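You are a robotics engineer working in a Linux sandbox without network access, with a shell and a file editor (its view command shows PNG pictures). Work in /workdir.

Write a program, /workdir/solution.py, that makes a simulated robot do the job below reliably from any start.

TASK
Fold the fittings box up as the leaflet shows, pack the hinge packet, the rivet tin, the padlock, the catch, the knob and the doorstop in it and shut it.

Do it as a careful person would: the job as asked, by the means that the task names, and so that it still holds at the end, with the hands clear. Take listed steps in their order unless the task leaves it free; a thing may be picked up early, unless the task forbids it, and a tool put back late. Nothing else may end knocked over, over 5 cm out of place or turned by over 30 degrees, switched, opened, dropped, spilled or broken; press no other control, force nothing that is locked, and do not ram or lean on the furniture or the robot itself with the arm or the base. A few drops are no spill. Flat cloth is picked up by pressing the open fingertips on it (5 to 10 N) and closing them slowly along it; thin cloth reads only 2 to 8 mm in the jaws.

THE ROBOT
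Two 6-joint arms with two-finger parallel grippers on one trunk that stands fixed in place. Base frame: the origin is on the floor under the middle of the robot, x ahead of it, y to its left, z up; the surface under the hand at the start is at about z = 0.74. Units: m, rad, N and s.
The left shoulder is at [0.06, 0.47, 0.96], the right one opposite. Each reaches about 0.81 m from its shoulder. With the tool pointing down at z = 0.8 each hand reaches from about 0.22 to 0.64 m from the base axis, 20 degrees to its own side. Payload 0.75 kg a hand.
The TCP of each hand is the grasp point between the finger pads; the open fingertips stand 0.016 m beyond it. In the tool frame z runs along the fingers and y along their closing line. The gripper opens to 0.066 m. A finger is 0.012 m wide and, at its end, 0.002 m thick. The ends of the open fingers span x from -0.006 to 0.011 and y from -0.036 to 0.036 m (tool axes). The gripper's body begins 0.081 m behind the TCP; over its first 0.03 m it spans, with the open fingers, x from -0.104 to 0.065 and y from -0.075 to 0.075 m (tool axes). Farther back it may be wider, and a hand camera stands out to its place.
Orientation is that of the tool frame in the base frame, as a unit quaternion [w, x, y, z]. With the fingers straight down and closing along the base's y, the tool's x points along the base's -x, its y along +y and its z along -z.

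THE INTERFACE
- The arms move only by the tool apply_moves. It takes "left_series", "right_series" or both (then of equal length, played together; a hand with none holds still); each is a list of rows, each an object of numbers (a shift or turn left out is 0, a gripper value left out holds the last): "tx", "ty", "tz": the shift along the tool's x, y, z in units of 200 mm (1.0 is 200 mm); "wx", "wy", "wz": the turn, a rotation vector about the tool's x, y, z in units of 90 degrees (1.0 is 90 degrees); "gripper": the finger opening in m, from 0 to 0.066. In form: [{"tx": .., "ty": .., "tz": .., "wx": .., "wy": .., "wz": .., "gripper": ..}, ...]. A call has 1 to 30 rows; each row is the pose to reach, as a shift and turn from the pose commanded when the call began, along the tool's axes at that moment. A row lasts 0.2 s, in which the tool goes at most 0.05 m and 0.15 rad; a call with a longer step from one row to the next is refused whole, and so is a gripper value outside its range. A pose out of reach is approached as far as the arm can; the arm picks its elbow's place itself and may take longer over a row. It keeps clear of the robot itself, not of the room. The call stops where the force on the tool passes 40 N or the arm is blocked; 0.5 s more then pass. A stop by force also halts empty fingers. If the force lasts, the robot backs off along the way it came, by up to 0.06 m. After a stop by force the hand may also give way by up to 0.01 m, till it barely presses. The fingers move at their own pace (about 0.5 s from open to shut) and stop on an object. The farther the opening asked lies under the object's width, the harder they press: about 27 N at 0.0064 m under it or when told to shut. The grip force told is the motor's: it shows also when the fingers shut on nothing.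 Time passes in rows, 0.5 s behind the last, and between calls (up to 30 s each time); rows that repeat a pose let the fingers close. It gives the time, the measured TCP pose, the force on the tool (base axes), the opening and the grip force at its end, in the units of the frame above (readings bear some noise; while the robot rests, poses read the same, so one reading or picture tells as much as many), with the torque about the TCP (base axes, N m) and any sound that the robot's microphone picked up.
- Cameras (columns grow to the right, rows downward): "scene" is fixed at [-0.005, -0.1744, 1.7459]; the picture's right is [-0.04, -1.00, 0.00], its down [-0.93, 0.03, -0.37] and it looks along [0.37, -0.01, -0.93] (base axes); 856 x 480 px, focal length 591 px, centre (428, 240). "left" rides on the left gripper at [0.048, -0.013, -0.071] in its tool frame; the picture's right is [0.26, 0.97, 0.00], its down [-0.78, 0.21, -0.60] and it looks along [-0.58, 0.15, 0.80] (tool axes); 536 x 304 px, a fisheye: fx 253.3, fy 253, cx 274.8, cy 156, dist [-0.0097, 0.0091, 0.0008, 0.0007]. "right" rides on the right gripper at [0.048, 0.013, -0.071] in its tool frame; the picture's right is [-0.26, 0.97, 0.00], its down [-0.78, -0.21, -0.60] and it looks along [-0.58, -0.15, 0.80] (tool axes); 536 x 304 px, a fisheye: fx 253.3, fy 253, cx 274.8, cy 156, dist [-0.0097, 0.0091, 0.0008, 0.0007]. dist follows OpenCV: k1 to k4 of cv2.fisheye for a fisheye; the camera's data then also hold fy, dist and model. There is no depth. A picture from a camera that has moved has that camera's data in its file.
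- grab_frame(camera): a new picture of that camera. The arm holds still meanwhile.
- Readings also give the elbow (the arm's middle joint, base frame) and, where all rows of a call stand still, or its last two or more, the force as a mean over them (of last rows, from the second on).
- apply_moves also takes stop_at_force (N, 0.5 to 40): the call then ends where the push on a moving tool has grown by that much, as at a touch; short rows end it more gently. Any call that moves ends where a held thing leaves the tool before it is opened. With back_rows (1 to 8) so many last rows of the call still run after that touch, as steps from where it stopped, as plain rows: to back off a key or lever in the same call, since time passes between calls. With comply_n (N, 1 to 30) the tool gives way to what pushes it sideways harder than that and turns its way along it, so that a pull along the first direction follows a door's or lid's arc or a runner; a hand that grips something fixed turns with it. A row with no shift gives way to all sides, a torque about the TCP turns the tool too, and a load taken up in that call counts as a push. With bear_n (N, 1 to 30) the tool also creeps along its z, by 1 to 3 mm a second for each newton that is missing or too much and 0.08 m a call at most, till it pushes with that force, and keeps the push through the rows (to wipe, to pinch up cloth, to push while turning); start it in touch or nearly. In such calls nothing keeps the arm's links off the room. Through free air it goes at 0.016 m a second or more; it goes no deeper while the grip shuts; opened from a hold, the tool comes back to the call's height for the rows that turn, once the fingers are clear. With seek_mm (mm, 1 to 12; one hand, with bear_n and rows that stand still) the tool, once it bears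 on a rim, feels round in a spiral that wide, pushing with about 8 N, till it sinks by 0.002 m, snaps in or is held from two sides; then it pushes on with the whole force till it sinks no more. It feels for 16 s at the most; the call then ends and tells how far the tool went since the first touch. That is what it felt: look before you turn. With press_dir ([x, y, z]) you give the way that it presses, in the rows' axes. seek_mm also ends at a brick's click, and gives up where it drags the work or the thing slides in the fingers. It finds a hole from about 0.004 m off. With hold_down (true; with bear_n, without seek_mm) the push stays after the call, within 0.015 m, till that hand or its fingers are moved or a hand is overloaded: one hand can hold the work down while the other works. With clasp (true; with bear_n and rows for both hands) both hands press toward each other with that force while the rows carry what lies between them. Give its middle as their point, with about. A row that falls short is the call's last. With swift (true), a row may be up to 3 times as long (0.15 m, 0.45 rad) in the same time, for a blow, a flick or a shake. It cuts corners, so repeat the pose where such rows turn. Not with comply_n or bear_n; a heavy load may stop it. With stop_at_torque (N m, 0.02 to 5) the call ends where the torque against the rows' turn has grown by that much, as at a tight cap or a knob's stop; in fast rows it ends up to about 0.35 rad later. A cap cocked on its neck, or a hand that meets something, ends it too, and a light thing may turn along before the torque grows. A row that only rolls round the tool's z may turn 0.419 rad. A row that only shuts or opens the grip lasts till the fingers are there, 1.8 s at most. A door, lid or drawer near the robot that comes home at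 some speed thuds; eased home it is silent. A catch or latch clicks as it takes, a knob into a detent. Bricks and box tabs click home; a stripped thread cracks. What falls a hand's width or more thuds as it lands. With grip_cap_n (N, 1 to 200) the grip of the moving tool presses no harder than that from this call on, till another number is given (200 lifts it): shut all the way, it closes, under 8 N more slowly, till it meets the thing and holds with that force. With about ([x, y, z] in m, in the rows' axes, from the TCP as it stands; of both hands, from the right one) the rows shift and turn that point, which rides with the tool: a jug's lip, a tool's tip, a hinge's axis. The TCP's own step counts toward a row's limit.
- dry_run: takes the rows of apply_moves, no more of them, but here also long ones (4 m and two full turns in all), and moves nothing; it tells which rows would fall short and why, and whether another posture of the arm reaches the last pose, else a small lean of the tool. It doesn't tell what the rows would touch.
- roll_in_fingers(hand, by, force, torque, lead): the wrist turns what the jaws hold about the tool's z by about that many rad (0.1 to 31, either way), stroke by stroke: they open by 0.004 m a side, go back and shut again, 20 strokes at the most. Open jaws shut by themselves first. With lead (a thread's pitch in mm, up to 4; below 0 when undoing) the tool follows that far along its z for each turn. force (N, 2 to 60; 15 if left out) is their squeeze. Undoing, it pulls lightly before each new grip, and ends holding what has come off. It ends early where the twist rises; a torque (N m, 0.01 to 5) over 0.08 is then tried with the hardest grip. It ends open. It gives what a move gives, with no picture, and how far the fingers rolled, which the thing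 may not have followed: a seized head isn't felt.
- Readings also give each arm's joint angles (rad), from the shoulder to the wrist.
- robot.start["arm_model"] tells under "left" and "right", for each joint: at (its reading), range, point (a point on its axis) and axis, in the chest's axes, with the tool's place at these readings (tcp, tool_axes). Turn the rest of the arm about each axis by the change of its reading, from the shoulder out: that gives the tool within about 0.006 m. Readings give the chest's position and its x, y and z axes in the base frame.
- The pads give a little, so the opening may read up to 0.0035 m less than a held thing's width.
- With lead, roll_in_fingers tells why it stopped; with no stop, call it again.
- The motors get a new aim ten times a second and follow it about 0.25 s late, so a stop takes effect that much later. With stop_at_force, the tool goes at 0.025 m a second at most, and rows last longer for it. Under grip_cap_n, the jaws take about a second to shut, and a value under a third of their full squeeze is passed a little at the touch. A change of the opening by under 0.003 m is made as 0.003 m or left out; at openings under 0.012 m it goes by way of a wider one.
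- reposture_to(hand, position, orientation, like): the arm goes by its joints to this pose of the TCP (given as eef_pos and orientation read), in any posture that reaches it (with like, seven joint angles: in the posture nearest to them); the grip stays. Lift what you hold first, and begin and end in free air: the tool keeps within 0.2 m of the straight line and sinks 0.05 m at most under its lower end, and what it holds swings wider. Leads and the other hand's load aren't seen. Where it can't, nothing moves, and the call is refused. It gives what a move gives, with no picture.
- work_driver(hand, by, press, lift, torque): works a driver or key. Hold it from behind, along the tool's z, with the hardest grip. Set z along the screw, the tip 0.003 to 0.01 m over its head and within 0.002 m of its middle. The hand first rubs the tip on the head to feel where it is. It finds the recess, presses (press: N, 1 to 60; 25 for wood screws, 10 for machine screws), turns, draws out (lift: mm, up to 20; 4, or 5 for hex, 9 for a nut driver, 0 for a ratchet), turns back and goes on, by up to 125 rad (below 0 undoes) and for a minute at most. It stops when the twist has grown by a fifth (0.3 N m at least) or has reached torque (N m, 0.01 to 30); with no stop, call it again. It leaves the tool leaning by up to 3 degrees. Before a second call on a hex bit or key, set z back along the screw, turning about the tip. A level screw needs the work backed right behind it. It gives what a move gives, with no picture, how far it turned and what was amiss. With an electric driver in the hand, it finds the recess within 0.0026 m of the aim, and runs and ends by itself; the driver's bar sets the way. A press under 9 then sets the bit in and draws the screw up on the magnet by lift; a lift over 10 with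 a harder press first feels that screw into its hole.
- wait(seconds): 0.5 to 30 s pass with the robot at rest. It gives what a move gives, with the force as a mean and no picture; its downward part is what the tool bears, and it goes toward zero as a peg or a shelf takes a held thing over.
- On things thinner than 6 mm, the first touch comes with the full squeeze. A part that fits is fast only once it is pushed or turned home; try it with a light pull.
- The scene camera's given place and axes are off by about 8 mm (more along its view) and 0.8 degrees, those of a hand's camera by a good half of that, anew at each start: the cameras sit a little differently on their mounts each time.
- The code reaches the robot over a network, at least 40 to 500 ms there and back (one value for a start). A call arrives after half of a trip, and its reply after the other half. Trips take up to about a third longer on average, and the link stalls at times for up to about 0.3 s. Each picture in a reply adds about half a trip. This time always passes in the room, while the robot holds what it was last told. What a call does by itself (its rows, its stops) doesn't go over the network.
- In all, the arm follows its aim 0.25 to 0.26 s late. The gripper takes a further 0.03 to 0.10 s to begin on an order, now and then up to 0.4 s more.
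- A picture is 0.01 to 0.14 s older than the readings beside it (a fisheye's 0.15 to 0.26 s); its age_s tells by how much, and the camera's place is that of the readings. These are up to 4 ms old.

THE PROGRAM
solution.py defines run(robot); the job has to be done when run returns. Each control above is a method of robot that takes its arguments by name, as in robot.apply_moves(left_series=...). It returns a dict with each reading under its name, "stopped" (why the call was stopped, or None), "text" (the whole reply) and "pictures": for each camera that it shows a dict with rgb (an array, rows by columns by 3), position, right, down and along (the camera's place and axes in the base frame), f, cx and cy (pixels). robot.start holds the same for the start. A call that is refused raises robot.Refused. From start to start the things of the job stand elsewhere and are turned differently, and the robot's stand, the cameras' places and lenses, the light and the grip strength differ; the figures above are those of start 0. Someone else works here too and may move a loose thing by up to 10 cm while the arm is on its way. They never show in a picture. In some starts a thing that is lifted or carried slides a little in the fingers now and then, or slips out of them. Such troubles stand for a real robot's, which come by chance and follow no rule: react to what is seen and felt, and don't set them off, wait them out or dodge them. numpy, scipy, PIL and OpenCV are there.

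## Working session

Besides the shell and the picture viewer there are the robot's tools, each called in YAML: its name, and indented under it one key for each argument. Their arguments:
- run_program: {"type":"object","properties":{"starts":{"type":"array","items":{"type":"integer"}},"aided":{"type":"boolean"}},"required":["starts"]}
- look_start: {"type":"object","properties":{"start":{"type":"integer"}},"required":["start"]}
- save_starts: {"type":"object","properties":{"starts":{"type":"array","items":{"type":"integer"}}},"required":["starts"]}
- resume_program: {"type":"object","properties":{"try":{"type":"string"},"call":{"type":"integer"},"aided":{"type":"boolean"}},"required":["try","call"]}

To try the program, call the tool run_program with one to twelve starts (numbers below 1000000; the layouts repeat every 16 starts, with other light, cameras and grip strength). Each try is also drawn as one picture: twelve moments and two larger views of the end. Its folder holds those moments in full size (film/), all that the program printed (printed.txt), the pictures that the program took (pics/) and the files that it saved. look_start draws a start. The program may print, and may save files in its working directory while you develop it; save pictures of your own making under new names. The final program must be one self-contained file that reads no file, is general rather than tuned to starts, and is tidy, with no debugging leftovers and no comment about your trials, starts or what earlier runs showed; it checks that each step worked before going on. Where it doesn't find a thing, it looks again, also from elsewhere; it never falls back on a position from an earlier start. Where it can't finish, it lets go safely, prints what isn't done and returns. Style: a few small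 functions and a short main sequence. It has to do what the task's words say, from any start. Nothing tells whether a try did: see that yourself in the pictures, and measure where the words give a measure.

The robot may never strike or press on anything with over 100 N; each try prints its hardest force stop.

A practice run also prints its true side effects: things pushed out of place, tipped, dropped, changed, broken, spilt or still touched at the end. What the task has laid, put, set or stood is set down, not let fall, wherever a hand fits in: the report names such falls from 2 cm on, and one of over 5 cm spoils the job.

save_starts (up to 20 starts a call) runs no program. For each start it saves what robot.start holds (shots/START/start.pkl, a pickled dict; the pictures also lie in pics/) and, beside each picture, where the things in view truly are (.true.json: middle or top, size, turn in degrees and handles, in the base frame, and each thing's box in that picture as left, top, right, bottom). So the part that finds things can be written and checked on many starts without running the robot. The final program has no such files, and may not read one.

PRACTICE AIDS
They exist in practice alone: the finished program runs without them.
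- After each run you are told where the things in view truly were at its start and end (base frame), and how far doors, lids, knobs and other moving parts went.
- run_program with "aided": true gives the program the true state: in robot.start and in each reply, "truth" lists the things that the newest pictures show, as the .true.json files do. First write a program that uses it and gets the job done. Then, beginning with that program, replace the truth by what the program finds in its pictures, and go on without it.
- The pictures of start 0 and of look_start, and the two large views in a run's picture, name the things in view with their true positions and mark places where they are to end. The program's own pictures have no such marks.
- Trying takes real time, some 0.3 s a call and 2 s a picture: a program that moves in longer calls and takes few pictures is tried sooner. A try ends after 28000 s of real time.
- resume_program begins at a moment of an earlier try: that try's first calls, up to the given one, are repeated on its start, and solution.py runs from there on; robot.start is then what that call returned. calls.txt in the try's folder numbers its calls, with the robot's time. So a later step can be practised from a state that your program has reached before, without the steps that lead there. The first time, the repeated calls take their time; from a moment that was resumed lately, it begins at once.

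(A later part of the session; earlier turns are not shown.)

run_program:
  starts: [63,72,76,81,85,86,87,88,89,90,91,92]
  aided: true

```text
start 63: the program ran to its end; ended at 1585 s after 828 calls; force stops 1, the hardest at 40 N; side effects: none; picture: runs/090_start63/film.png
truly, at the start (base frame, m): fittings box middle [0.391, 0.016, 0.741], turned 178.0 degrees; hinge packet middle [0.687, -0.311, 0.75], turned -86.0 degrees; fittings box inside top [0.391, 0.014, 0.743], turned 178.0 degrees; rivet tin middle [0.525, -0.289, 0.75], turned -31.0 degrees; padlock middle [0.457, -0.334, 0.748], turned 78.0 degrees; catch middle [0.437, 0.267, 0.748], turned 96.0 degrees; knob middle [0.385, 0.297, 0.752], turned -76.0 degrees; doorstop middle [0.666, 0.284, 0.751], turned -121.0 degrees; fittings box front wall middle [0.395, 0.115, 0.741], turned to -0.0 degrees (shut 90.0, open 0.0); fittings box wall top middle [0.396, 0.144, 0.741], turned to -0.0 degrees (shut 90.0, open 0.0); fittings box right front ear middle [0.273, 0.12, 0.741], turned to -0.0 degrees (shut 90.0, open 0.0); fittings box inner wall middle [0.397, 0.172, 0.741], turned to -0.0 degrees (shut 90.0, open 0.0); fittings box right lid wing middle [0.272, -0.177, 0.741], turned to 0.0 degrees (shut 90.0, open 0.0); fittings box right side middle [0.269, 0.02, 0.741], turned to 0.0 degrees (shut 90.0, open 0.0); fittings box lid middle [0.383, -0.179, 0.741], turned to 0.0 degrees (shut 90.0, open 0.0); fittings box back wall middle [0.387, -0.084, 0.741], turned to -0.0 degrees (shut 90.0, open 0.0)
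truly, at the end (base frame, m): fittings box middle [0.393, 0.014, 0.741], turned 179.0 degrees; electrode cap middle [0.351, 0.645, 0.752], turned -90.0 degrees; water tube middle [0.363, 0.735, 0.783], turned -90.0 degrees; blue hose tail middle [0.363, 0.425, 0.773], turned -90.0 degrees; red hose tail middle [0.439, 0.425, 0.773], turned -90.0 degrees; flat hinge middle [0.331, 0.935, 0.759], turned -90.0 degrees; leaflet middle [0.69, 0.58, 0.873], turned -90.0 degrees; tabbed flap middle [0.201, 0.935, 0.764], turned -90.0 degrees
truly, parts that move: fittings box front wall turns from 90 (shut) to 0 (open) degrees: -0 at the start, -0 to 90.5 on the way, 89.5 at the end; fittings box wall top turns from 90 (shut) to 0 (open) degrees: -0 at the start, -0.2 to 97.4 on the way, 81.8 at the end; fittings box right front ear turns from 90 (shut) to 0 (open) degrees: -0 at the start, -18 to 139.6 on the way, 89.6 at the end; fittings box inner wall turns from 90 (shut) to 0 (open) degrees: -0 at the start, -0.1 to 109.7 on the way, 97.3 at the end; fittings box right lid wing turns from 90 (shut) to 0 (open) degrees: 0 at the start, 0 to 172 on the way, 96 at the end; fittings box right side turns from 90 (shut) to 0 (open) degrees: 0 at the start, 0 to 142.7 on the way, 89.5 at the end; fittings box lid turns from 90 (shut) to 0 (open) degrees: 0 at the start, -11.2 to 92.4 on the way, 91.9 at the end; fittings box back wall turns from 90 (shut) to 0 (open) degrees: -0 at the start, -0.2 to 90.5 on the way, 87.5 at the end
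Trouble: a pose was out of reach
Trouble: stopped in row 3 (right hand): the force on the tool passed its limit at 40 N (the readings are from after the stop); the commanded pose is now the measured one
done

start 72: the program ran to its end; ended at 2150 s after 966 calls; force stops 1, the hardest at 40 N; side effects: none; picture: runs/090_start72/film.png
truly, at the start (base frame, m): fittings box middle [0.349, -0.024, 0.741], turned 153.0 degrees; hinge packet middle [0.308, -0.38, 0.75], turned 151.0 degrees; fittings box inside top [0.349, -0.026, 0.743], turned 153.0 degrees; rivet tin middle [0.501, -0.356, 0.75], turned 149.0 degrees; padlock middle [0.422, -0.358, 0.748], turned 8.0 degrees; catch middle [0.25, 0.198, 0.748], turned 0.0 degrees; knob middle [0.633, 0.281, 0.752], turned -103.0 degrees; doorstop middle [0.295, 0.284, 0.751], turned 34.0 degrees; fittings box left back ear middle [0.413, -0.168, 0.741], turned to 0.0 degrees (shut 90.0, open 0.0); fittings box left lid wing middle [0.359, -0.251, 0.741], turned to 0.0 degrees (shut 90.0, open 0.0); fittings box back wall middle [0.304, -0.113, 0.741], turned to -0.0 degrees (shut 90.0, open 0.0); fittings box lid middle [0.261, -0.197, 0.741], turned to -0.0 degrees (shut 90.0, open 0.0); fittings box left side middle [0.458, -0.08, 0.741], turned to 0.0 degrees (shut 90.0, open 0.0); fittings box right front ear middle [0.286, 0.12, 0.741], turned to -0.0 degrees (shut 90.0, open 0.0); fittings box front wall middle [0.395, 0.065, 0.741], turned to -0.0 degrees (shut 90.0, open 0.0); fittings box wall top middle [0.408, 0.091, 0.741], turned to -0.0 degrees (shut 90.0, open 0.0)
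truly, at the end (base frame, m): fittings box middle [0.387, 0.04, 0.741], turned 180.0 degrees; water tube middle [0.313, 0.685, 0.783], turned -90.0 degrees; electrode cap middle [0.301, 0.595, 0.752], turned -90.0 degrees; blue hose tail middle [0.313, 0.375, 0.773], turned -90.0 degrees; red hose tail middle [0.389, 0.375, 0.773], turned -90.0 degrees; flat hinge middle [0.281, 0.885, 0.759], turned -90.0 degrees; tabbed flap middle [0.151, 0.885, 0.764], turned -90.0 degrees; leaflet middle [0.661, 0.549, 0.873], turned -85.0 degrees
truly, parts that move: fittings box left back ear turns from 90 (shut) to 0 (open) degrees: 0 at the start, -34.9 to 152.2 on the way, 90 at the end; fittings box left lid wing turns from 90 (shut) to 0 (open) degrees: 0 at the start, 0 to 172 on the way, 98.1 at the end; fittings box back wall turns from 90 (shut) to 0 (open) degrees: -0 at the start, -0.9 to 90.5 on the way, 87.5 at the end; fittings box lid turns from 90 (shut) to 0 (open) degrees: -0 at the start, -9.8 to 92.3 on the way, 91.3 at the end; fittings box left side turns from 90 (shut) to 0 (open) degrees: 0 at the start, 0 to 148.6 on the way, 89.5 at the end; fittings box right front ear turns from 90 (shut) to 0 (open) degrees: -0 at the start, -27.9 to 138 on the way, 89.6 at the end; fittings box front wall turns from 90 (shut) to 0 (open) degrees: -0 at the start, -0.1 to 90.9 on the way, 89.5 at the end; fittings box wall top turns from 90 (shut) to 0 (open) degrees: -0 at the start, -1.6 to 94.6 on the way, 82.6 at the end
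Trouble: no way is clear
Trouble: stopped in row 2 (left hand): the force on the tool passed its limit at 40 N (the readings are from after the stop); the commanded pose is now the measured one
Trouble: the flap does not go in
Trouble: the lid does not stay shut
done

start 76: the program ran to its end; ended at 1380 s after 809 calls; force stops 1, the hardest at 40 N; side effects: none; picture: runs/090_start76/film.png
truly, at the start (base frame, m): fittings box middle [0.399, 0.006, 0.741], turned 169.0 degrees; hinge packet middle [0.448, -0.398, 0.75], turned -76.0 degrees; fittings box inside top [0.399, 0.005, 0.743], turned 169.0 degrees; rivet tin middle [0.714, -0.375, 0.75], turned -101.0 degrees; padlock middle [0.585, -0.269, 0.748], turned 13.0 degrees; catch middle [0.366, 0.314, 0.748], turned 40.0 degrees; knob middle [0.444, 0.296, 0.752], turned -21.0 degrees; doorstop middle [0.301, 0.262, 0.751], turned 74.0 degrees; die spring middle [0.326, -0.882, 0.762], turned -90.0 degrees; die spring middle [0.406, -0.882, 0.762], turned -90.0 degrees; fittings box right front ear middle [0.298, 0.127, 0.741], turned to -0.0 degrees (shut 90.0, open 0.0); fittings box wall top middle [0.423, 0.133, 0.741], turned to -0.0 degrees (shut 90.0, open 0.0); fittings box front wall middle [0.418, 0.104, 0.741], turned to -0.0 degrees (shut 90.0, open 0.0); fittings box inner wall middle [0.428, 0.161, 0.741], turned to -0.0 degrees (shut 90.0, open 0.0); fittings box right side middle [0.279, 0.029, 0.741], turned to 0.0 degrees (shut 90.0, open 0.0); fittings box right back ear middle [0.261, -0.069, 0.741], turned to 0.0 degrees (shut 90.0, open 0.0)
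truly, at the end (base frame, m): fittings box middle [0.391, 0.022, 0.741], turned -179.0 degrees; hinge packet middle [0.342, -0.001, 0.753], turned -89.0 degrees; fittings box inside top [0.391, 0.02, 0.743], turned -179.0 degrees; rivet tin middle [0.443, -0.013, 0.753], turned -42.0 degrees; padlock middle [0.389, 0.003, 0.751], turned 91.0 degrees; catch middle [0.444, 0.044, 0.751], turned 92.0 degrees; knob middle [0.344, 0.06, 0.755], turned -21.0 degrees; doorstop middle [0.395, 0.057, 0.754], turned -15.0 degrees; die spring middle [0.326, -0.882, 0.762], turned -90.0 degrees; die spring middle [0.406, -0.882, 0.762], turned -90.0 degrees
truly, parts that move: fittings box right front ear turns from 90 (shut) to 0 (open) degrees: -0 at the start, -20.5 to 139.1 on the way, 89.6 at the end; fittings box wall top turns from 90 (shut) to 0 (open) degrees: -0 at the start, -0.6 to 96.8 on the way, 80.4 at the end; fittings box front wall turns from 90 (shut) to 0 (open) degrees: -0 at the start, -0 to 90.5 on the way, 89.5 at the end; fittings box inner wall turns from 90 (shut) to 0 (open) degrees: -0 at the start, -1.6 to 110.4 on the way, 98.7 at the end; fittings box right side turns from 90 (shut) to 0 (open) degrees: 0 at the start, 0 to 143.6 on the way, 88.7 at the end; fittings box right back ear turns from 90 (shut) to 0 (open) degrees: 0 at the start, -20.4 to 148.3 on the way, 87.4 at the end; fittings box lid flap turns from 90 (shut) to 0 (open) degrees: 0 at the start, -24.4 to 119.2 on the way, 71.3 at the end; fittings box left front ear turns from 90 (shut) to 0 (open) degrees: -0 at the start, -23.9 to 132.7 on the way, 89.6 at the end
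Trouble: stopped in row 4 (right hand): the force on the tool passed its limit at 40 N (the readings are from after the stop); the commanded pose is now the measured one
Trouble: the flap does not go in
Trouble: the box is not in sight
Trouble: the box is not in sight
stopped in step 12

start 81: the program ran to its end; ended at 1489 s after 698 calls; force stops 0; side effects: none; picture: runs/090_start81/film.png
truly, at the start (base frame, m): fittings box middle [0.39, 0.049, 0.741], turned 178.0 degrees; hinge packet middle [0.348, -0.34, 0.75], turned -32.0 degrees; fittings box inside top [0.39, 0.048, 0.743], turned 178.0 degrees; rivet tin middle [0.555, -0.208, 0.75], turned 45.0 degrees; padlock middle [0.691, -0.293, 0.748], turned -155.0 degrees; catch middle [0.415, 0.367, 0.748], turned 116.0 degrees; knob middle [0.294, 0.367, 0.752], turned 133.0 degrees; doorstop middle [0.579, 0.17, 0.751], turned -27.0 degrees; die spring middle [0.406, -0.882, 0.762], turned -90.0 degrees; die spring middle [0.326, -0.882, 0.762], turned -90.0 degrees; fittings box right front ear middle [0.27, 0.153, 0.741], turned to -0.0 degrees (shut 90.0, open 0.0); fittings box right side middle [0.267, 0.053, 0.741], turned to 0.0 degrees (shut 90.0, open 0.0); fittings box front wall middle [0.392, 0.149, 0.741], turned to -0.0 degrees (shut 90.0, open 0.0); fittings box wall top middle [0.393, 0.178, 0.741], turned to -0.0 degrees (shut 90.0, open 0.0); fittings box right back ear middle [0.265, -0.047, 0.741], turned to 0.0 degrees (shut 90.0, open 0.0); fittings box inner wall middle [0.394, 0.206, 0.741], turned to -0.0 degrees (shut 90.0, open 0.0)
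truly, at the end (base frame, m): fittings box middle [0.382, 0.013, 0.741], turned -179.0 degrees; fittings box inside top [0.382, 0.011, 0.743], turned -179.0 degrees; electrode cap middle [0.351, 0.645, 0.752], turned -90.0 degrees; water tube middle [0.363, 0.735, 0.783], turned -90.0 degrees; blue hose tail middle [0.363, 0.425, 0.773], turned -90.0 degrees; red hose tail middle [0.439, 0.425, 0.773], turned -90.0 degrees; die spring middle [0.326, -0.882, 0.762], turned -90.0 degrees; die spring middle [0.406, -0.882, 0.762], turned -90.0 degrees; flat hinge middle [0.331, 0.935, 0.759], turned -90.0 degrees; tabbed flap middle [0.201, 0.935, 0.764], turned -90.0 degrees; leaflet middle [0.69, 0.58, 0.873], turned -90.0 degrees
truly, parts that move: fittings box right front ear turns from 90 (shut) to 0 (open) degrees: -0 at the start, -19.7 to 141 on the way, 89.6 at the end; fittings box right side turns from 90 (shut) to 0 (open) degrees: 0 at the start, 0 to 143.3 on the way, 89.6 at the end; fittings box front wall turns from 90 (shut) to 0 (open) degrees: -0 at the start, -0.1 to 90.7 on the way, 89.5 at the end; fittings box wall top turns from 90 (shut) to 0 (open) degrees: -0 at the start, -1.2 to 96.8 on the way, 81.3 at the end; fittings box right back ear turns from 90 (shut) to 0 (open) degrees: 0 at the start, -19.7 to 146.6 on the way, 89.4 at the end; fittings box inner wall turns from 90 (shut) to 0 (open) degrees: -0 at the start, -0.8 to 108.9 on the way, 97.8 at the end; fittings box left front ear turns from 90 (shut) to 0 (open) degrees: -0 at the start, -21.1 to 137 on the way, 89.6 at the end; fittings box left side turns from 90 (shut) to 0 (open) degrees: 0 at the start, 0 to 143.9 on the way, 89.6 at the end
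done

start 85: the program ran to its end; ended at 1467 s after 829 calls; force stops 1, the hardest at 40 N; side effects: none; picture: runs/090_start85/film.png
truly, at the start (base frame, m): fittings box middle [0.464, -0.002, 0.741], turned -176.0 degrees; hinge packet middle [0.381, -0.353, 0.75], turned -104.0 degrees; fittings box inside top [0.465, -0.004, 0.743], turned -176.0 degrees; rivet tin middle [0.305, -0.367, 0.75], turned -108.0 degrees; padlock middle [0.607, -0.329, 0.748], turned 4.0 degrees; catch middle [0.686, 0.251, 0.748], turned 113.0 degrees; knob middle [0.532, 0.275, 0.752], turned -39.0 degrees; doorstop middle [0.324, 0.209, 0.751], turned 148.0 degrees; fittings box right front ear middle [0.336, 0.089, 0.741], turned to -0.0 degrees (shut 90.0, open 0.0); fittings box right lid wing middle [0.367, -0.207, 0.741], turned to 0.0 degrees (shut 90.0, open 0.0); fittings box right back ear middle [0.35, -0.11, 0.741], turned to 0.0 degrees (shut 90.0, open 0.0); fittings box right side middle [0.343, -0.011, 0.741], turned to 0.0 degrees (shut 90.0, open 0.0); fittings box wall top middle [0.456, 0.126, 0.741], turned to -0.0 degrees (shut 90.0, open 0.0); fittings box front wall middle [0.458, 0.097, 0.741], turned to -0.0 degrees (shut 90.0, open 0.0); fittings box inner wall middle [0.454, 0.154, 0.741], turned to -0.0 degrees (shut 90.0, open 0.0); fittings box lid middle [0.478, -0.196, 0.741], turned to 0.0 degrees (shut 90.0, open 0.0)
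truly, at the end (base frame, m): fittings box middle [0.38, 0.06, 0.741], turned -178.0 degrees; fittings box inside top [0.38, 0.059, 0.743], turned -178.0 degrees; electrode cap middle [0.351, 0.645, 0.752], turned -90.0 degrees; water tube middle [0.363, 0.735, 0.783], turned -90.0 degrees; blue hose tail middle [0.363, 0.425, 0.773], turned -90.0 degrees; red hose tail middle [0.439, 0.425, 0.773], turned -90.0 degrees; die spring middle [0.326, -0.882, 0.762], turned -90.0 degrees; die spring middle [0.406, -0.882, 0.762], turned -90.0 degrees; tabbed flap middle [0.201, 0.935, 0.764], turned -90.0 degrees; leaflet middle [0.689, 0.58, 0.873], turned -90.0 degrees
truly, parts that move: fittings box right front ear turns from 90 (shut) to 0 (open) degrees: -0 at the start, -22.3 to 139.5 on the way, 89.6 at the end; fittings box right lid wing turns from 90 (shut) to 0 (open) degrees: 0 at the start, -2.4 to 172 on the way, 96.8 at the end; fittings box right back ear turns from 90 (shut) to 0 (open) degrees: 0 at the start, -22.3 to 146.1 on the way, 89.4 at the end; fittings box right side turns from 90 (shut) to 0 (open) degrees: 0 at the start, 0 to 144.3 on the way, 89.5 at the end; fittings box wall top turns from 90 (shut) to 0 (open) degrees: -0 at the start, -0 to 93.8 on the way, 89.2 at the end; fittings box front wall turns from 90 (shut) to 0 (open) degrees: -0 at the start, -0.1 to 90.5 on the way, 89.4 at the end; fittings box inner wall turns from 90 (shut) to 0 (open) degrees: -0 at the start, -1.2 to 109.6 on the way, 90 at the end; fittings box lid turns from 90 (shut) to 0 (open) degrees: 0 at the start, -0.3 to 92.5 on the way, 91.9 at the end
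Trouble: stopped in row 1 (right hand): the force on the tool passed its limit at 40 N (the readings are from after the stop); the commanded pose is now the measured one
Trouble: the back wall does not stay up
done

start 86: the program ran to its end; ended at 1424 s after 767 calls; force stops 0; side effects: none; picture: runs/090_start86/film.png
truly, at the start (base frame, m): fittings box middle [0.421, -0.152, 0.741], turned 150.0 degrees; hinge packet middle [0.376, -0.529, 0.75], turned -164.0 degrees; fittings box inside top [0.421, -0.154, 0.743], turned 150.0 degrees; rivet tin middle [0.27, -0.492, 0.75], turned -15.0 degrees; padlock middle [0.498, -0.443, 0.748], turned 114.0 degrees; catch middle [0.552, 0.046, 0.748], turned -85.0 degrees; knob middle [0.461, 0.134, 0.752], turned -98.0 degrees; doorstop middle [0.619, 0.208, 0.751], turned -13.0 degrees; fittings box left lid wing middle [0.42, -0.379, 0.741], turned to 0.0 degrees (shut 90.0, open 0.0); fittings box lid middle [0.325, -0.321, 0.741], turned to -0.0 degrees (shut 90.0, open 0.0); fittings box left back ear middle [0.478, -0.299, 0.741], turned to 0.0 degrees (shut 90.0, open 0.0); fittings box lid flap middle [0.28, -0.399, 0.741], turned to 0.0 degrees (shut 90.0, open 0.0); fittings box back wall middle [0.372, -0.239, 0.741], turned to -0.0 degrees (shut 90.0, open 0.0); fittings box right front ear middle [0.365, -0.005, 0.741], turned to -0.0 degrees (shut 90.0, open 0.0); fittings box right side middle [0.315, -0.092, 0.741], turned to 0.0 degrees (shut 90.0, open 0.0); fittings box left side middle [0.527, -0.213, 0.741], turned to 0.0 degrees (shut 90.0, open 0.0)
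truly, at the end (base frame, m): fittings box middle [0.39, 0.008, 0.741], turned 179.0 degrees; water tube middle [0.363, 0.635, 0.783], turned -90.0 degrees; electrode cap middle [0.351, 0.545, 0.752], turned -90.0 degrees; blue hose tail middle [0.363, 0.325, 0.773], turned -90.0 degrees; red hose tail middle [0.439, 0.325, 0.773], turned -90.0 degrees; leaflet middle [0.69, 0.48, 0.873], turned -90.0 degrees; die spring middle [0.326, -0.982, 0.762], turned -90.0 degrees
truly, parts that move: fittings box left lid wing turns from 90 (shut) to 0 (open) degrees: 0 at the start, 0 to 170.9 on the way, 96.6 at the end; fittings box lid turns from 90 (shut) to 0 (open) degrees: -0 at the start, -9.1 to 92.7 on the way, 92.4 at the end; fittings box left back ear turns from 90 (shut) to 0 (open) degrees: 0 at the start, -27 to 151.8 on the way, 90.1 at the end; fittings box lid flap turns from 90 (shut) to 0 (open) degrees: 0 at the start, -24.8 to 123.3 on the way, 87.3 at the end; fittings box back wall turns from 90 (shut) to 0 (open) degrees: -0 at the start, -0.9 to 90.5 on the way, 87.5 at the end; fittings box right front ear turns from 90 (shut) to 0 (open) degrees: -0 at the start, -17.4 to 140.4 on the way, 89.6 at the end; fittings box right side turns from 90 (shut) to 0 (open) degrees: 0 at the start, 0 to 142.5 on the way, 89.5 at the end; fittings box left side turns from 90 (shut) to 0 (open) degrees: 0 at the start, 0 to 146 on the way, 89.5 at the end
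done

start 87: the program ran to its end; ended at 1531 s after 873 calls; force stops 0; side effects: none; picture: runs/090_start87/film.png
truly, at the start (base frame, m): fittings box middle [0.444, -0.03, 0.741], turned -170.0 degrees; hinge packet middle [0.317, -0.533, 0.75], turned 30.0 degrees; fittings box inside top [0.444, -0.032, 0.743], turned -170.0 degrees; rivet tin middle [0.405, -0.42, 0.75], turned 115.0 degrees; padlock middle [0.559, -0.48, 0.748], turned 150.0 degrees; catch middle [0.297, 0.136, 0.748], turned 71.0 degrees; knob middle [0.309, 0.202, 0.752], turned 157.0 degrees; doorstop middle [0.381, 0.213, 0.751], turned -133.0 degrees; fittings box right lid wing middle [0.368, -0.244, 0.741], turned to 0.0 degrees (shut 90.0, open 0.0); fittings box right front ear middle [0.306, 0.047, 0.741], turned to -0.0 degrees (shut 90.0, open 0.0); fittings box front wall middle [0.426, 0.068, 0.741], turned to -0.0 degrees (shut 90.0, open 0.0); fittings box wall top middle [0.421, 0.097, 0.741], turned to -0.0 degrees (shut 90.0, open 0.0); fittings box right side middle [0.323, -0.051, 0.741], turned to 0.0 degrees (shut 90.0, open 0.0); fittings box inner wall middle [0.416, 0.125, 0.741], turned to -0.0 degrees (shut 90.0, open 0.0); fittings box lid flap middle [0.493, -0.31, 0.741], turned to 0.0 degrees (shut 90.0, open 0.0); fittings box right back ear middle [0.341, -0.149, 0.741], turned to 0.0 degrees (shut 90.0, open 0.0)
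truly, at the end (base frame, m): fittings box middle [0.382, 0.033, 0.741], turned 178.0 degrees; fittings box inside top [0.382, 0.032, 0.743], turned 178.0 degrees; knob middle [0.332, 0.075, 0.755], turned 125.0 degrees; water tube middle [0.363, 0.635, 0.783], turned -90.0 degrees; electrode cap middle [0.351, 0.545, 0.752], turned -90.0 degrees; flat hinge middle [0.331, 0.835, 0.759], turned -90.0 degrees; tabbed flap middle [0.201, 0.835, 0.764], turned -90.0 degrees; blue hose tail middle [0.363, 0.325, 0.773], turned -90.0 degrees; red hose tail middle [0.439, 0.325, 0.773], turned -90.0 degrees; leaflet middle [0.69, 0.48, 0.873], turned -90.0 degrees; die spring middle [0.326, -0.982, 0.762], turned -90.0 degrees
truly, parts that move: fittings box right lid wing turns from 90 (shut) to 0 (open) degrees: 0 at the start, 0 to 172 on the way, 96.4 at the end; fittings box right front ear turns from 90 (shut) to 0 (open) degrees: -0 at the start, -27.3 to 141.4 on the way, 89.6 at the end; fittings box front wall turns from 90 (shut) to 0 (open) degrees: -0 at the start, -0.1 to 90.8 on the way, 89.5 at the end; fittings box wall top turns from 90 (shut) to 0 (open) degrees: -0 at the start, -0.3 to 95.4 on the way, 81.8 at the end; fittings box right side turns from 90 (shut) to 0 (open) degrees: 0 at the start, 0 to 146.1 on the way, 89.5 at the end; fittings box inner wall turns from 90 (shut) to 0 (open) degrees: -0 at the start, -0.2 to 109.7 on the way, 97.3 at the end; fittings box lid flap turns from 90 (shut) to 0 (open) degrees: 0 at the start, -24.6 to 127.7 on the way, 88 at the end; fittings box right back ear turns from 90 (shut) to 0 (open) degrees: 0 at the start, -27.3 to 147.9 on the way, 89.4 at the end
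Trouble: the flap does not go in
Trouble: the flap does not go in
done

start 88: the program ran to its end; ended at 1447 s after 801 calls; force stops 0; side effects: none; picture: runs/090_start88/film.png
truly, at the start (base frame, m): fittings box middle [0.349, -0.024, 0.741], turned 153.0 degrees; hinge packet middle [0.308, -0.38, 0.75], turned 151.0 degrees; fittings box inside top [0.349, -0.026, 0.743], turned 153.0 degrees; rivet tin middle [0.501, -0.356, 0.75], turned 149.0 degrees; padlock middle [0.422, -0.358, 0.748], turned 8.0 degrees; catch middle [0.25, 0.198, 0.748], turned 0.0 degrees; knob middle [0.633, 0.281, 0.752], turned -103.0 degrees; doorstop middle [0.295, 0.284, 0.751], turned 34.0 degrees; fittings box front wall middle [0.395, 0.065, 0.741], turned to -0.0 degrees (shut 90.0, open 0.0); fittings box left back ear middle [0.413, -0.168, 0.741], turned to 0.0 degrees (shut 90.0, open 0.0); fittings box right front ear middle [0.286, 0.12, 0.741], turned to -0.0 degrees (shut 90.0, open 0.0); fittings box left lid wing middle [0.359, -0.251, 0.741], turned to 0.0 degrees (shut 90.0, open 0.0); fittings box wall top middle [0.408, 0.091, 0.741], turned to -0.0 degrees (shut 90.0, open 0.0); fittings box inner wall middle [0.421, 0.116, 0.741], turned to -0.0 degrees (shut 90.0, open 0.0); fittings box right side middle [0.241, 0.032, 0.741], turned to 0.0 degrees (shut 90.0, open 0.0); fittings box back wall middle [0.304, -0.113, 0.741], turned to -0.0 degrees (shut 90.0, open 0.0)
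truly, at the end (base frame, m): fittings box middle [0.385, 0.015, 0.741], turned 180.0 degrees; fittings box inside top [0.385, 0.013, 0.743], turned 180.0 degrees; water tube middle [0.313, 0.685, 0.783], turned -90.0 degrees; electrode cap middle [0.301, 0.595, 0.752], turned -90.0 degrees; blue hose tail middle [0.313, 0.375, 0.773], turned -90.0 degrees; red hose tail middle [0.389, 0.375, 0.773], turned -90.0 degrees; flat hinge middle [0.281, 0.885, 0.759], turned -90.0 degrees; leaflet middle [0.639, 0.536, 0.873], turned -90.0 degrees; tabbed flap middle [0.151, 0.885, 0.764], turned -90.0 degrees; die spring middle [0.276, -0.932, 0.762], turned -90.0 degrees; die spring middle [0.356, -0.932, 0.762], turned -90.0 degrees
truly, parts that move: fittings box front wall turns from 90 (shut) to 0 (open) degrees: -0 at the start, -0.1 to 90.9 on the way, 89.5 at the end; fittings box left back ear turns from 90 (shut) to 0 (open) degrees: 0 at the start, -28.8 to 152.5 on the way, 90.1 at the end; fittings box right front ear turns from 90 (shut) to 0 (open) degrees: -0 at the start, -23 to 140.2 on the way, 89.6 at the end; fittings box left lid wing turns from 90 (shut) to 0 (open) degrees: 0 at the start, 0 to 172 on the way, 97.7 at the end; fittings box wall top turns from 90 (shut) to 0 (open) degrees: -0 at the start, -1.5 to 97.7 on the way, 82.3 at the end; fittings box inner wall turns from 90 (shut) to 0 (open) degrees: -0 at the start, -1.1 to 110.3 on the way, 96.8 at the end; fittings box right side turns from 90 (shut) to 0 (open) degrees: 0 at the start, 0 to 144.5 on the way, 89.5 at the end; fittings box back wall turns from 90 (shut) to 0 (open) degrees: -0 at the start, -0.9 to 90.5 on the way, 87.5 at the end
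Trouble: the catch was not found
done

start 89: the program ran to its end; ended at 1302 s after 730 calls; force stops 0; side effects: none; picture: runs/090_start89/film.png
truly, at the start (base frame, m): fittings box middle [0.443, -0.047, 0.741], turned -176.0 degrees; hinge packet middle [0.328, -0.502, 0.75], turned -64.0 degrees; fittings box inside top [0.443, -0.049, 0.743], turned -176.0 degrees; rivet tin middle [0.313, -0.386, 0.75], turned 135.0 degrees; padlock middle [0.49, -0.45, 0.748], turned -85.0 degrees; catch middle [0.425, 0.192, 0.748], turned 7.0 degrees; knob middle [0.314, 0.233, 0.752], turned -50.0 degrees; doorstop middle [0.648, 0.127, 0.751], turned 109.0 degrees; fittings box right front ear middle [0.314, 0.045, 0.741], turned to -0.0 degrees (shut 90.0, open 0.0); fittings box right lid wing middle [0.344, -0.251, 0.741], turned to 0.0 degrees (shut 90.0, open 0.0); fittings box wall top middle [0.434, 0.082, 0.741], turned to -0.0 degrees (shut 90.0, open 0.0); fittings box inner wall middle [0.432, 0.11, 0.741], turned to -0.0 degrees (shut 90.0, open 0.0); fittings box front wall middle [0.436, 0.053, 0.741], turned to -0.0 degrees (shut 90.0, open 0.0); fittings box right back ear middle [0.327, -0.154, 0.741], turned to 0.0 degrees (shut 90.0, open 0.0); fittings box lid middle [0.455, -0.241, 0.741], turned to 0.0 degrees (shut 90.0, open 0.0); fittings box right side middle [0.321, -0.055, 0.741], turned to 0.0 degrees (shut 90.0, open 0.0)
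truly, at the end (base frame, m): fittings box middle [0.384, 0.013, 0.741], turned 179.0 degrees; water tube middle [0.363, 0.635, 0.783], turned -90.0 degrees; electrode cap middle [0.351, 0.545, 0.752], turned -90.0 degrees; flat hinge middle [0.331, 0.835, 0.759], turned -90.0 degrees; tabbed flap middle [0.201, 0.835, 0.764], turned -90.0 degrees; blue hose tail middle [0.363, 0.325, 0.773], turned -90.0 degrees; red hose tail middle [0.439, 0.325, 0.773], turned -90.0 degrees; leaflet middle [0.69, 0.48, 0.873], turned -90.0 degrees; die spring middle [0.326, -0.982, 0.762], turned -90.0 degrees
truly, parts that move: fittings box right front ear turns from 90 (shut) to 0 (open) degrees: -0 at the start, -27.9 to 137 on the way, 89.6 at the end; fittings box right lid wing turns from 90 (shut) to 0 (open) degrees: 0 at the start, 0 to 172 on the way, 96.7 at the end; fittings box wall top turns from 90 (shut) to 0 (open) degrees: -0 at the start, -0 to 97.7 on the way, 81.7 at the end; fittings box inner wall turns from 90 (shut) to 0 (open) degrees: -0 at the start, -1.2 to 109.7 on the way, 97.4 at the end; fittings box front wall turns from 90 (shut) to 0 (open) degrees: -0 at the start, -0.1 to 90.5 on the way, 89.5 at the end; fittings box right back ear turns from 90 (shut) to 0 (open) degrees: 0 at the start, -27.9 to 145.7 on the way, 89.4 at the end; fittings box lid turns from 90 (shut) to 0 (open) degrees: 0 at the start, -11.1 to 92.5 on the way, 92.3 at the end; fittings box right side turns from 90 (shut) to 0 (open) degrees: 0 at the start, 0 to 146.6 on the way, 89.5 at the end
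done

start 90: the program ran to its end; ended at 1532 s after 732 calls; force stops 1, the hardest at 40 N; side effects: none; picture: runs/090_start90/film.png
truly, at the start (base frame, m): fittings box middle [0.48, 0.035, 0.741], turned 170.0 degrees; hinge packet middle [0.412, -0.391, 0.75], turned 131.0 degrees; fittings box inside top [0.48, 0.033, 0.743], turned 170.0 degrees; rivet tin middle [0.414, -0.305, 0.75], turned 167.0 degrees; padlock middle [0.507, -0.371, 0.748], turned -151.0 degrees; catch middle [0.482, 0.292, 0.748], turned -152.0 degrees; knob middle [0.271, 0.013, 0.752], turned 76.0 degrees; doorstop middle [0.276, 0.212, 0.751], turned 116.0 degrees; fittings box right lid wing middle [0.336, -0.14, 0.741], turned to 0.0 degrees (shut 90.0, open 0.0); fittings box right back ear middle [0.342, -0.042, 0.741], turned to 0.0 degrees (shut 90.0, open 0.0); fittings box lid middle [0.446, -0.157, 0.741], turned to 0.0 degrees (shut 90.0, open 0.0); fittings box right front ear middle [0.377, 0.155, 0.741], turned to -0.0 degrees (shut 90.0, open 0.0); fittings box right side middle [0.36, 0.056, 0.741], turned to 0.0 degrees (shut 90.0, open 0.0); fittings box lid flap middle [0.43, -0.245, 0.741], turned to 0.0 degrees (shut 90.0, open 0.0); fittings box back wall middle [0.462, -0.063, 0.741], turned to -0.0 degrees (shut 90.0, open 0.0); fittings box front wall middle [0.497, 0.133, 0.741], turned to -0.0 degrees (shut 90.0, open 0.0)
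truly, at the end (base frame, m): fittings box middle [0.382, 0.024, 0.741], turned 179.0 degrees; electrode cap middle [0.351, 0.645, 0.752], turned -90.0 degrees; water tube middle [0.363, 0.735, 0.783], turned -90.0 degrees; blue hose tail middle [0.363, 0.425, 0.773], turned -90.0 degrees; red hose tail middle [0.439, 0.425, 0.773], turned -90.0 degrees; die spring middle [0.326, -0.882, 0.762], turned -90.0 degrees; die spring middle [0.406, -0.882, 0.762], turned -90.0 degrees; tabbed flap middle [0.201, 0.935, 0.764], turned -90.0 degrees; leaflet middle [0.69, 0.58, 0.873], turned -90.0 degrees
truly, parts that move: fittings box right lid wing turns from 90 (shut) to 0 (open) degrees: 0 at the start, 0 to 170 on the way, 96.4 at the end; fittings box right back ear turns from 90 (shut) to 0 (open) degrees: 0 at the start, -22.2 to 144.3 on the way, 89.4 at the end; fittings box lid turns from 90 (shut) to 0 (open) degrees: 0 at the start, -10.1 to 93.2 on the way, 93.2 at the end; fittings box right front ear turns from 90 (shut) to 0 (open) degrees: -0 at the start, -22.2 to 136.8 on the way, 89.6 at the end; fittings box right side turns from 90 (shut) to 0 (open) degrees: 0 at the start, 0 to 144.2 on the way, 89.5 at the end; fittings box lid flap turns from 90 (shut) to 0 (open) degrees: 0 at the start, -25.2 to 117.6 on the way, 86.6 at the end; fittings box back wall turns from 90 (shut) to 0 (open) degrees: -0 at the start, -0.9 to 90.5 on the way, 87.6 at the end; fittings box front wall turns from 90 (shut) to 0 (open) degrees: -0 at the start, -0.1 to 90.5 on the way, 89.5 at the end
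Trouble: stopped in row 2 (right hand): the force on the tool passed its limit at 40 N (the readings are from after the stop); the commanded pose is now the measured one
done

start 91: the program ran to its end; ended at 1184 s after 702 calls; force stops 0; side effects: none; picture: runs/090_start91/film.png
truly, at the start (base frame, m): fittings box middle [0.389, -0.011, 0.741], turned 161.0 degrees; hinge packet middle [0.503, -0.384, 0.75], turned -13.0 degrees; fittings box inside top [0.389, -0.013, 0.743], turned 161.0 degrees; rivet tin middle [0.53, -0.194, 0.75], turned -176.0 degrees; padlock middle [0.6, -0.273, 0.748], turned 173.0 degrees; catch middle [0.41, 0.324, 0.748], turned -66.0 degrees; knob middle [0.413, 0.231, 0.752], turned -27.0 degrees; doorstop middle [0.582, 0.169, 0.751], turned 58.0 degrees; die spring middle [0.326, -0.832, 0.762], turned -90.0 degrees; die spring middle [0.406, -0.832, 0.762], turned -90.0 degrees; fittings box right front ear middle [0.307, 0.123, 0.741], turned to -0.0 degrees (shut 90.0, open 0.0); fittings box right side middle [0.274, 0.029, 0.741], turned to -0.0 degrees (shut 90.0, open 0.0); fittings box front wall middle [0.422, 0.083, 0.741], turned to -0.0 degrees (shut 90.0, open 0.0); fittings box right back ear middle [0.241, -0.065, 0.741], turned to 0.0 degrees (shut 90.0, open 0.0); fittings box wall top middle [0.431, 0.11, 0.741], turned to -0.0 degrees (shut 90.0, open 0.0); fittings box inner wall middle [0.441, 0.137, 0.741], turned to -0.0 degrees (shut 90.0, open 0.0)
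truly, at the end (base frame, m): fittings box middle [0.38, 0.027, 0.741], turned 179.0 degrees; electrode cap middle [0.351, 0.695, 0.752], turned -90.0 degrees; blue hose tail middle [0.363, 0.475, 0.773], turned -90.0 degrees; water tube middle [0.363, 0.785, 0.783], turned -90.0 degrees; red hose tail middle [0.439, 0.475, 0.773], turned -90.0 degrees; die spring middle [0.326, -0.832, 0.762], turned -90.0 degrees; die spring middle [0.406, -0.832, 0.762], turned -90.0 degrees; leaflet middle [0.689, 0.63, 0.873], turned -90.0 degrees
truly, parts that move: fittings box right front ear turns from 90 (shut) to 0 (open) degrees: -0 at the start, -17.7 to 136.2 on the way, 89.6 at the end; fittings box right side turns from 90 (shut) to 0 (open) degrees: -0 at the start, -0 to 142.6 on the way, 89.5 at the end; fittings box front wall turns from 90 (shut) to 0 (open) degrees: -0 at the start, -0.1 to 90.5 on the way, 89.5 at the end; fittings box right back ear turns from 90 (shut) to 0 (open) degrees: 0 at the start, -17.6 to 147.6 on the way, 89.4 at the end; fittings box wall top turns from 90 (shut) to 0 (open) degrees: -0 at the start, -0.5 to 97.3 on the way, 81.2 at the end; fittings box inner wall turns from 90 (shut) to 0 (open) degrees: -0 at the start, -0.2 to 110.4 on the way, 97.9 at the end; fittings box lid flap turns from 90 (shut) to 0 (open) degrees: 0 at the start, -25.5 to 125.3 on the way, 87.9 at the end; fittings box left front ear turns from 90 (shut) to 0 (open) degrees: -0 at the start, -28 to 134 on the way, 89.6 at the end
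done

start 92: the program ran to its end; ended at 1252 s after 726 calls; force stops 0; side effects: none; picture: runs/090_start92/film.png
truly, at the start (base frame, m): fittings box middle [0.399, 0.006, 0.741], turned 169.0 degrees; hinge packet middle [0.448, -0.398, 0.75], turned -76.0 degrees; fittings box inside top [0.399, 0.005, 0.743], turned 169.0 degrees; rivet tin middle [0.714, -0.375, 0.75], turned -101.0 degrees; padlock middle [0.585, -0.269, 0.748], turned 13.0 degrees; catch middle [0.366, 0.314, 0.748], turned 40.0 degrees; knob middle [0.444, 0.296, 0.752], turned -21.0 degrees; doorstop middle [0.301, 0.262, 0.751], turned 74.0 degrees; die spring middle [0.326, -0.882, 0.762], turned -90.0 degrees; fittings box inner wall middle [0.428, 0.161, 0.741], turned to -0.0 degrees (shut 90.0, open 0.0); die spring middle [0.406, -0.882, 0.762], turned -90.0 degrees; fittings box wall top middle [0.423, 0.133, 0.741], turned to -0.0 degrees (shut 90.0, open 0.0); fittings box front wall middle [0.418, 0.104, 0.741], turned to -0.0 degrees (shut 90.0, open 0.0); fittings box right front ear middle [0.298, 0.127, 0.741], turned to -0.0 degrees (shut 90.0, open 0.0); fittings box right side middle [0.279, 0.029, 0.741], turned to 0.0 degrees (shut 90.0, open 0.0); fittings box left front ear middle [0.538, 0.082, 0.741], turned to -0.0 degrees (shut 90.0, open 0.0)
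truly, at the end (base frame, m): fittings box middle [0.387, 0.024, 0.741], turned 179.0 degrees; electrode cap middle [0.351, 0.645, 0.752], turned -90.0 degrees; water tube middle [0.363, 0.735, 0.783], turned -90.0 degrees; blue hose tail middle [0.363, 0.425, 0.773], turned -90.0 degrees; red hose tail middle [0.439, 0.425, 0.773], turned -90.0 degrees; die spring middle [0.326, -0.882, 0.762], turned -90.0 degrees; die spring middle [0.406, -0.882, 0.762], turned -90.0 degrees; flat hinge middle [0.331, 0.935, 0.759], turned -90.0 degrees; tabbed flap middle [0.201, 0.935, 0.764], turned -90.0 degrees; leaflet middle [0.69, 0.58, 0.873], turned -90.0 degrees
truly, parts that move: fittings box inner wall turns from 90 (shut) to 0 (open) degrees: -0 at the start, -1.6 to 108.4 on the way, 98.2 at the end; fittings box wall top turns from 90 (shut) to 0 (open) degrees: -0 at the start, -0 to 96.7 on the way, 80.9 at the end; fittings box front wall turns from 90 (shut) to 0 (open) degrees: -0 at the start, -0.1 to 90.5 on the way, 89.5 at the end; fittings box right front ear turns from 90 (shut) to 0 (open) degrees: -0 at the start, -26 to 138.3 on the way, 89.6 at the end; fittings box right side turns from 90 (shut) to 0 (open) degrees: 0 at the start, 0 to 145.6 on the way, 89.5 at the end; fittings box left front ear turns from 90 (shut) to 0 (open) degrees: -0 at the start, -26.7 to 137.1 on the way, 89.6 at the end; fittings box back wall turns from 90 (shut) to 0 (open) degrees: -0 at the start, -0.8 to 90.5 on the way, 87.5 at the end; fittings box right back ear turns from 90 (shut) to 0 (open) degrees: 0 at the start, -26 to 145.6 on the way, 89.4 at the end
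Trouble: stopped in row 3 (right hand): the held thing left the tool; the commanded pose is now the measured one
done
```

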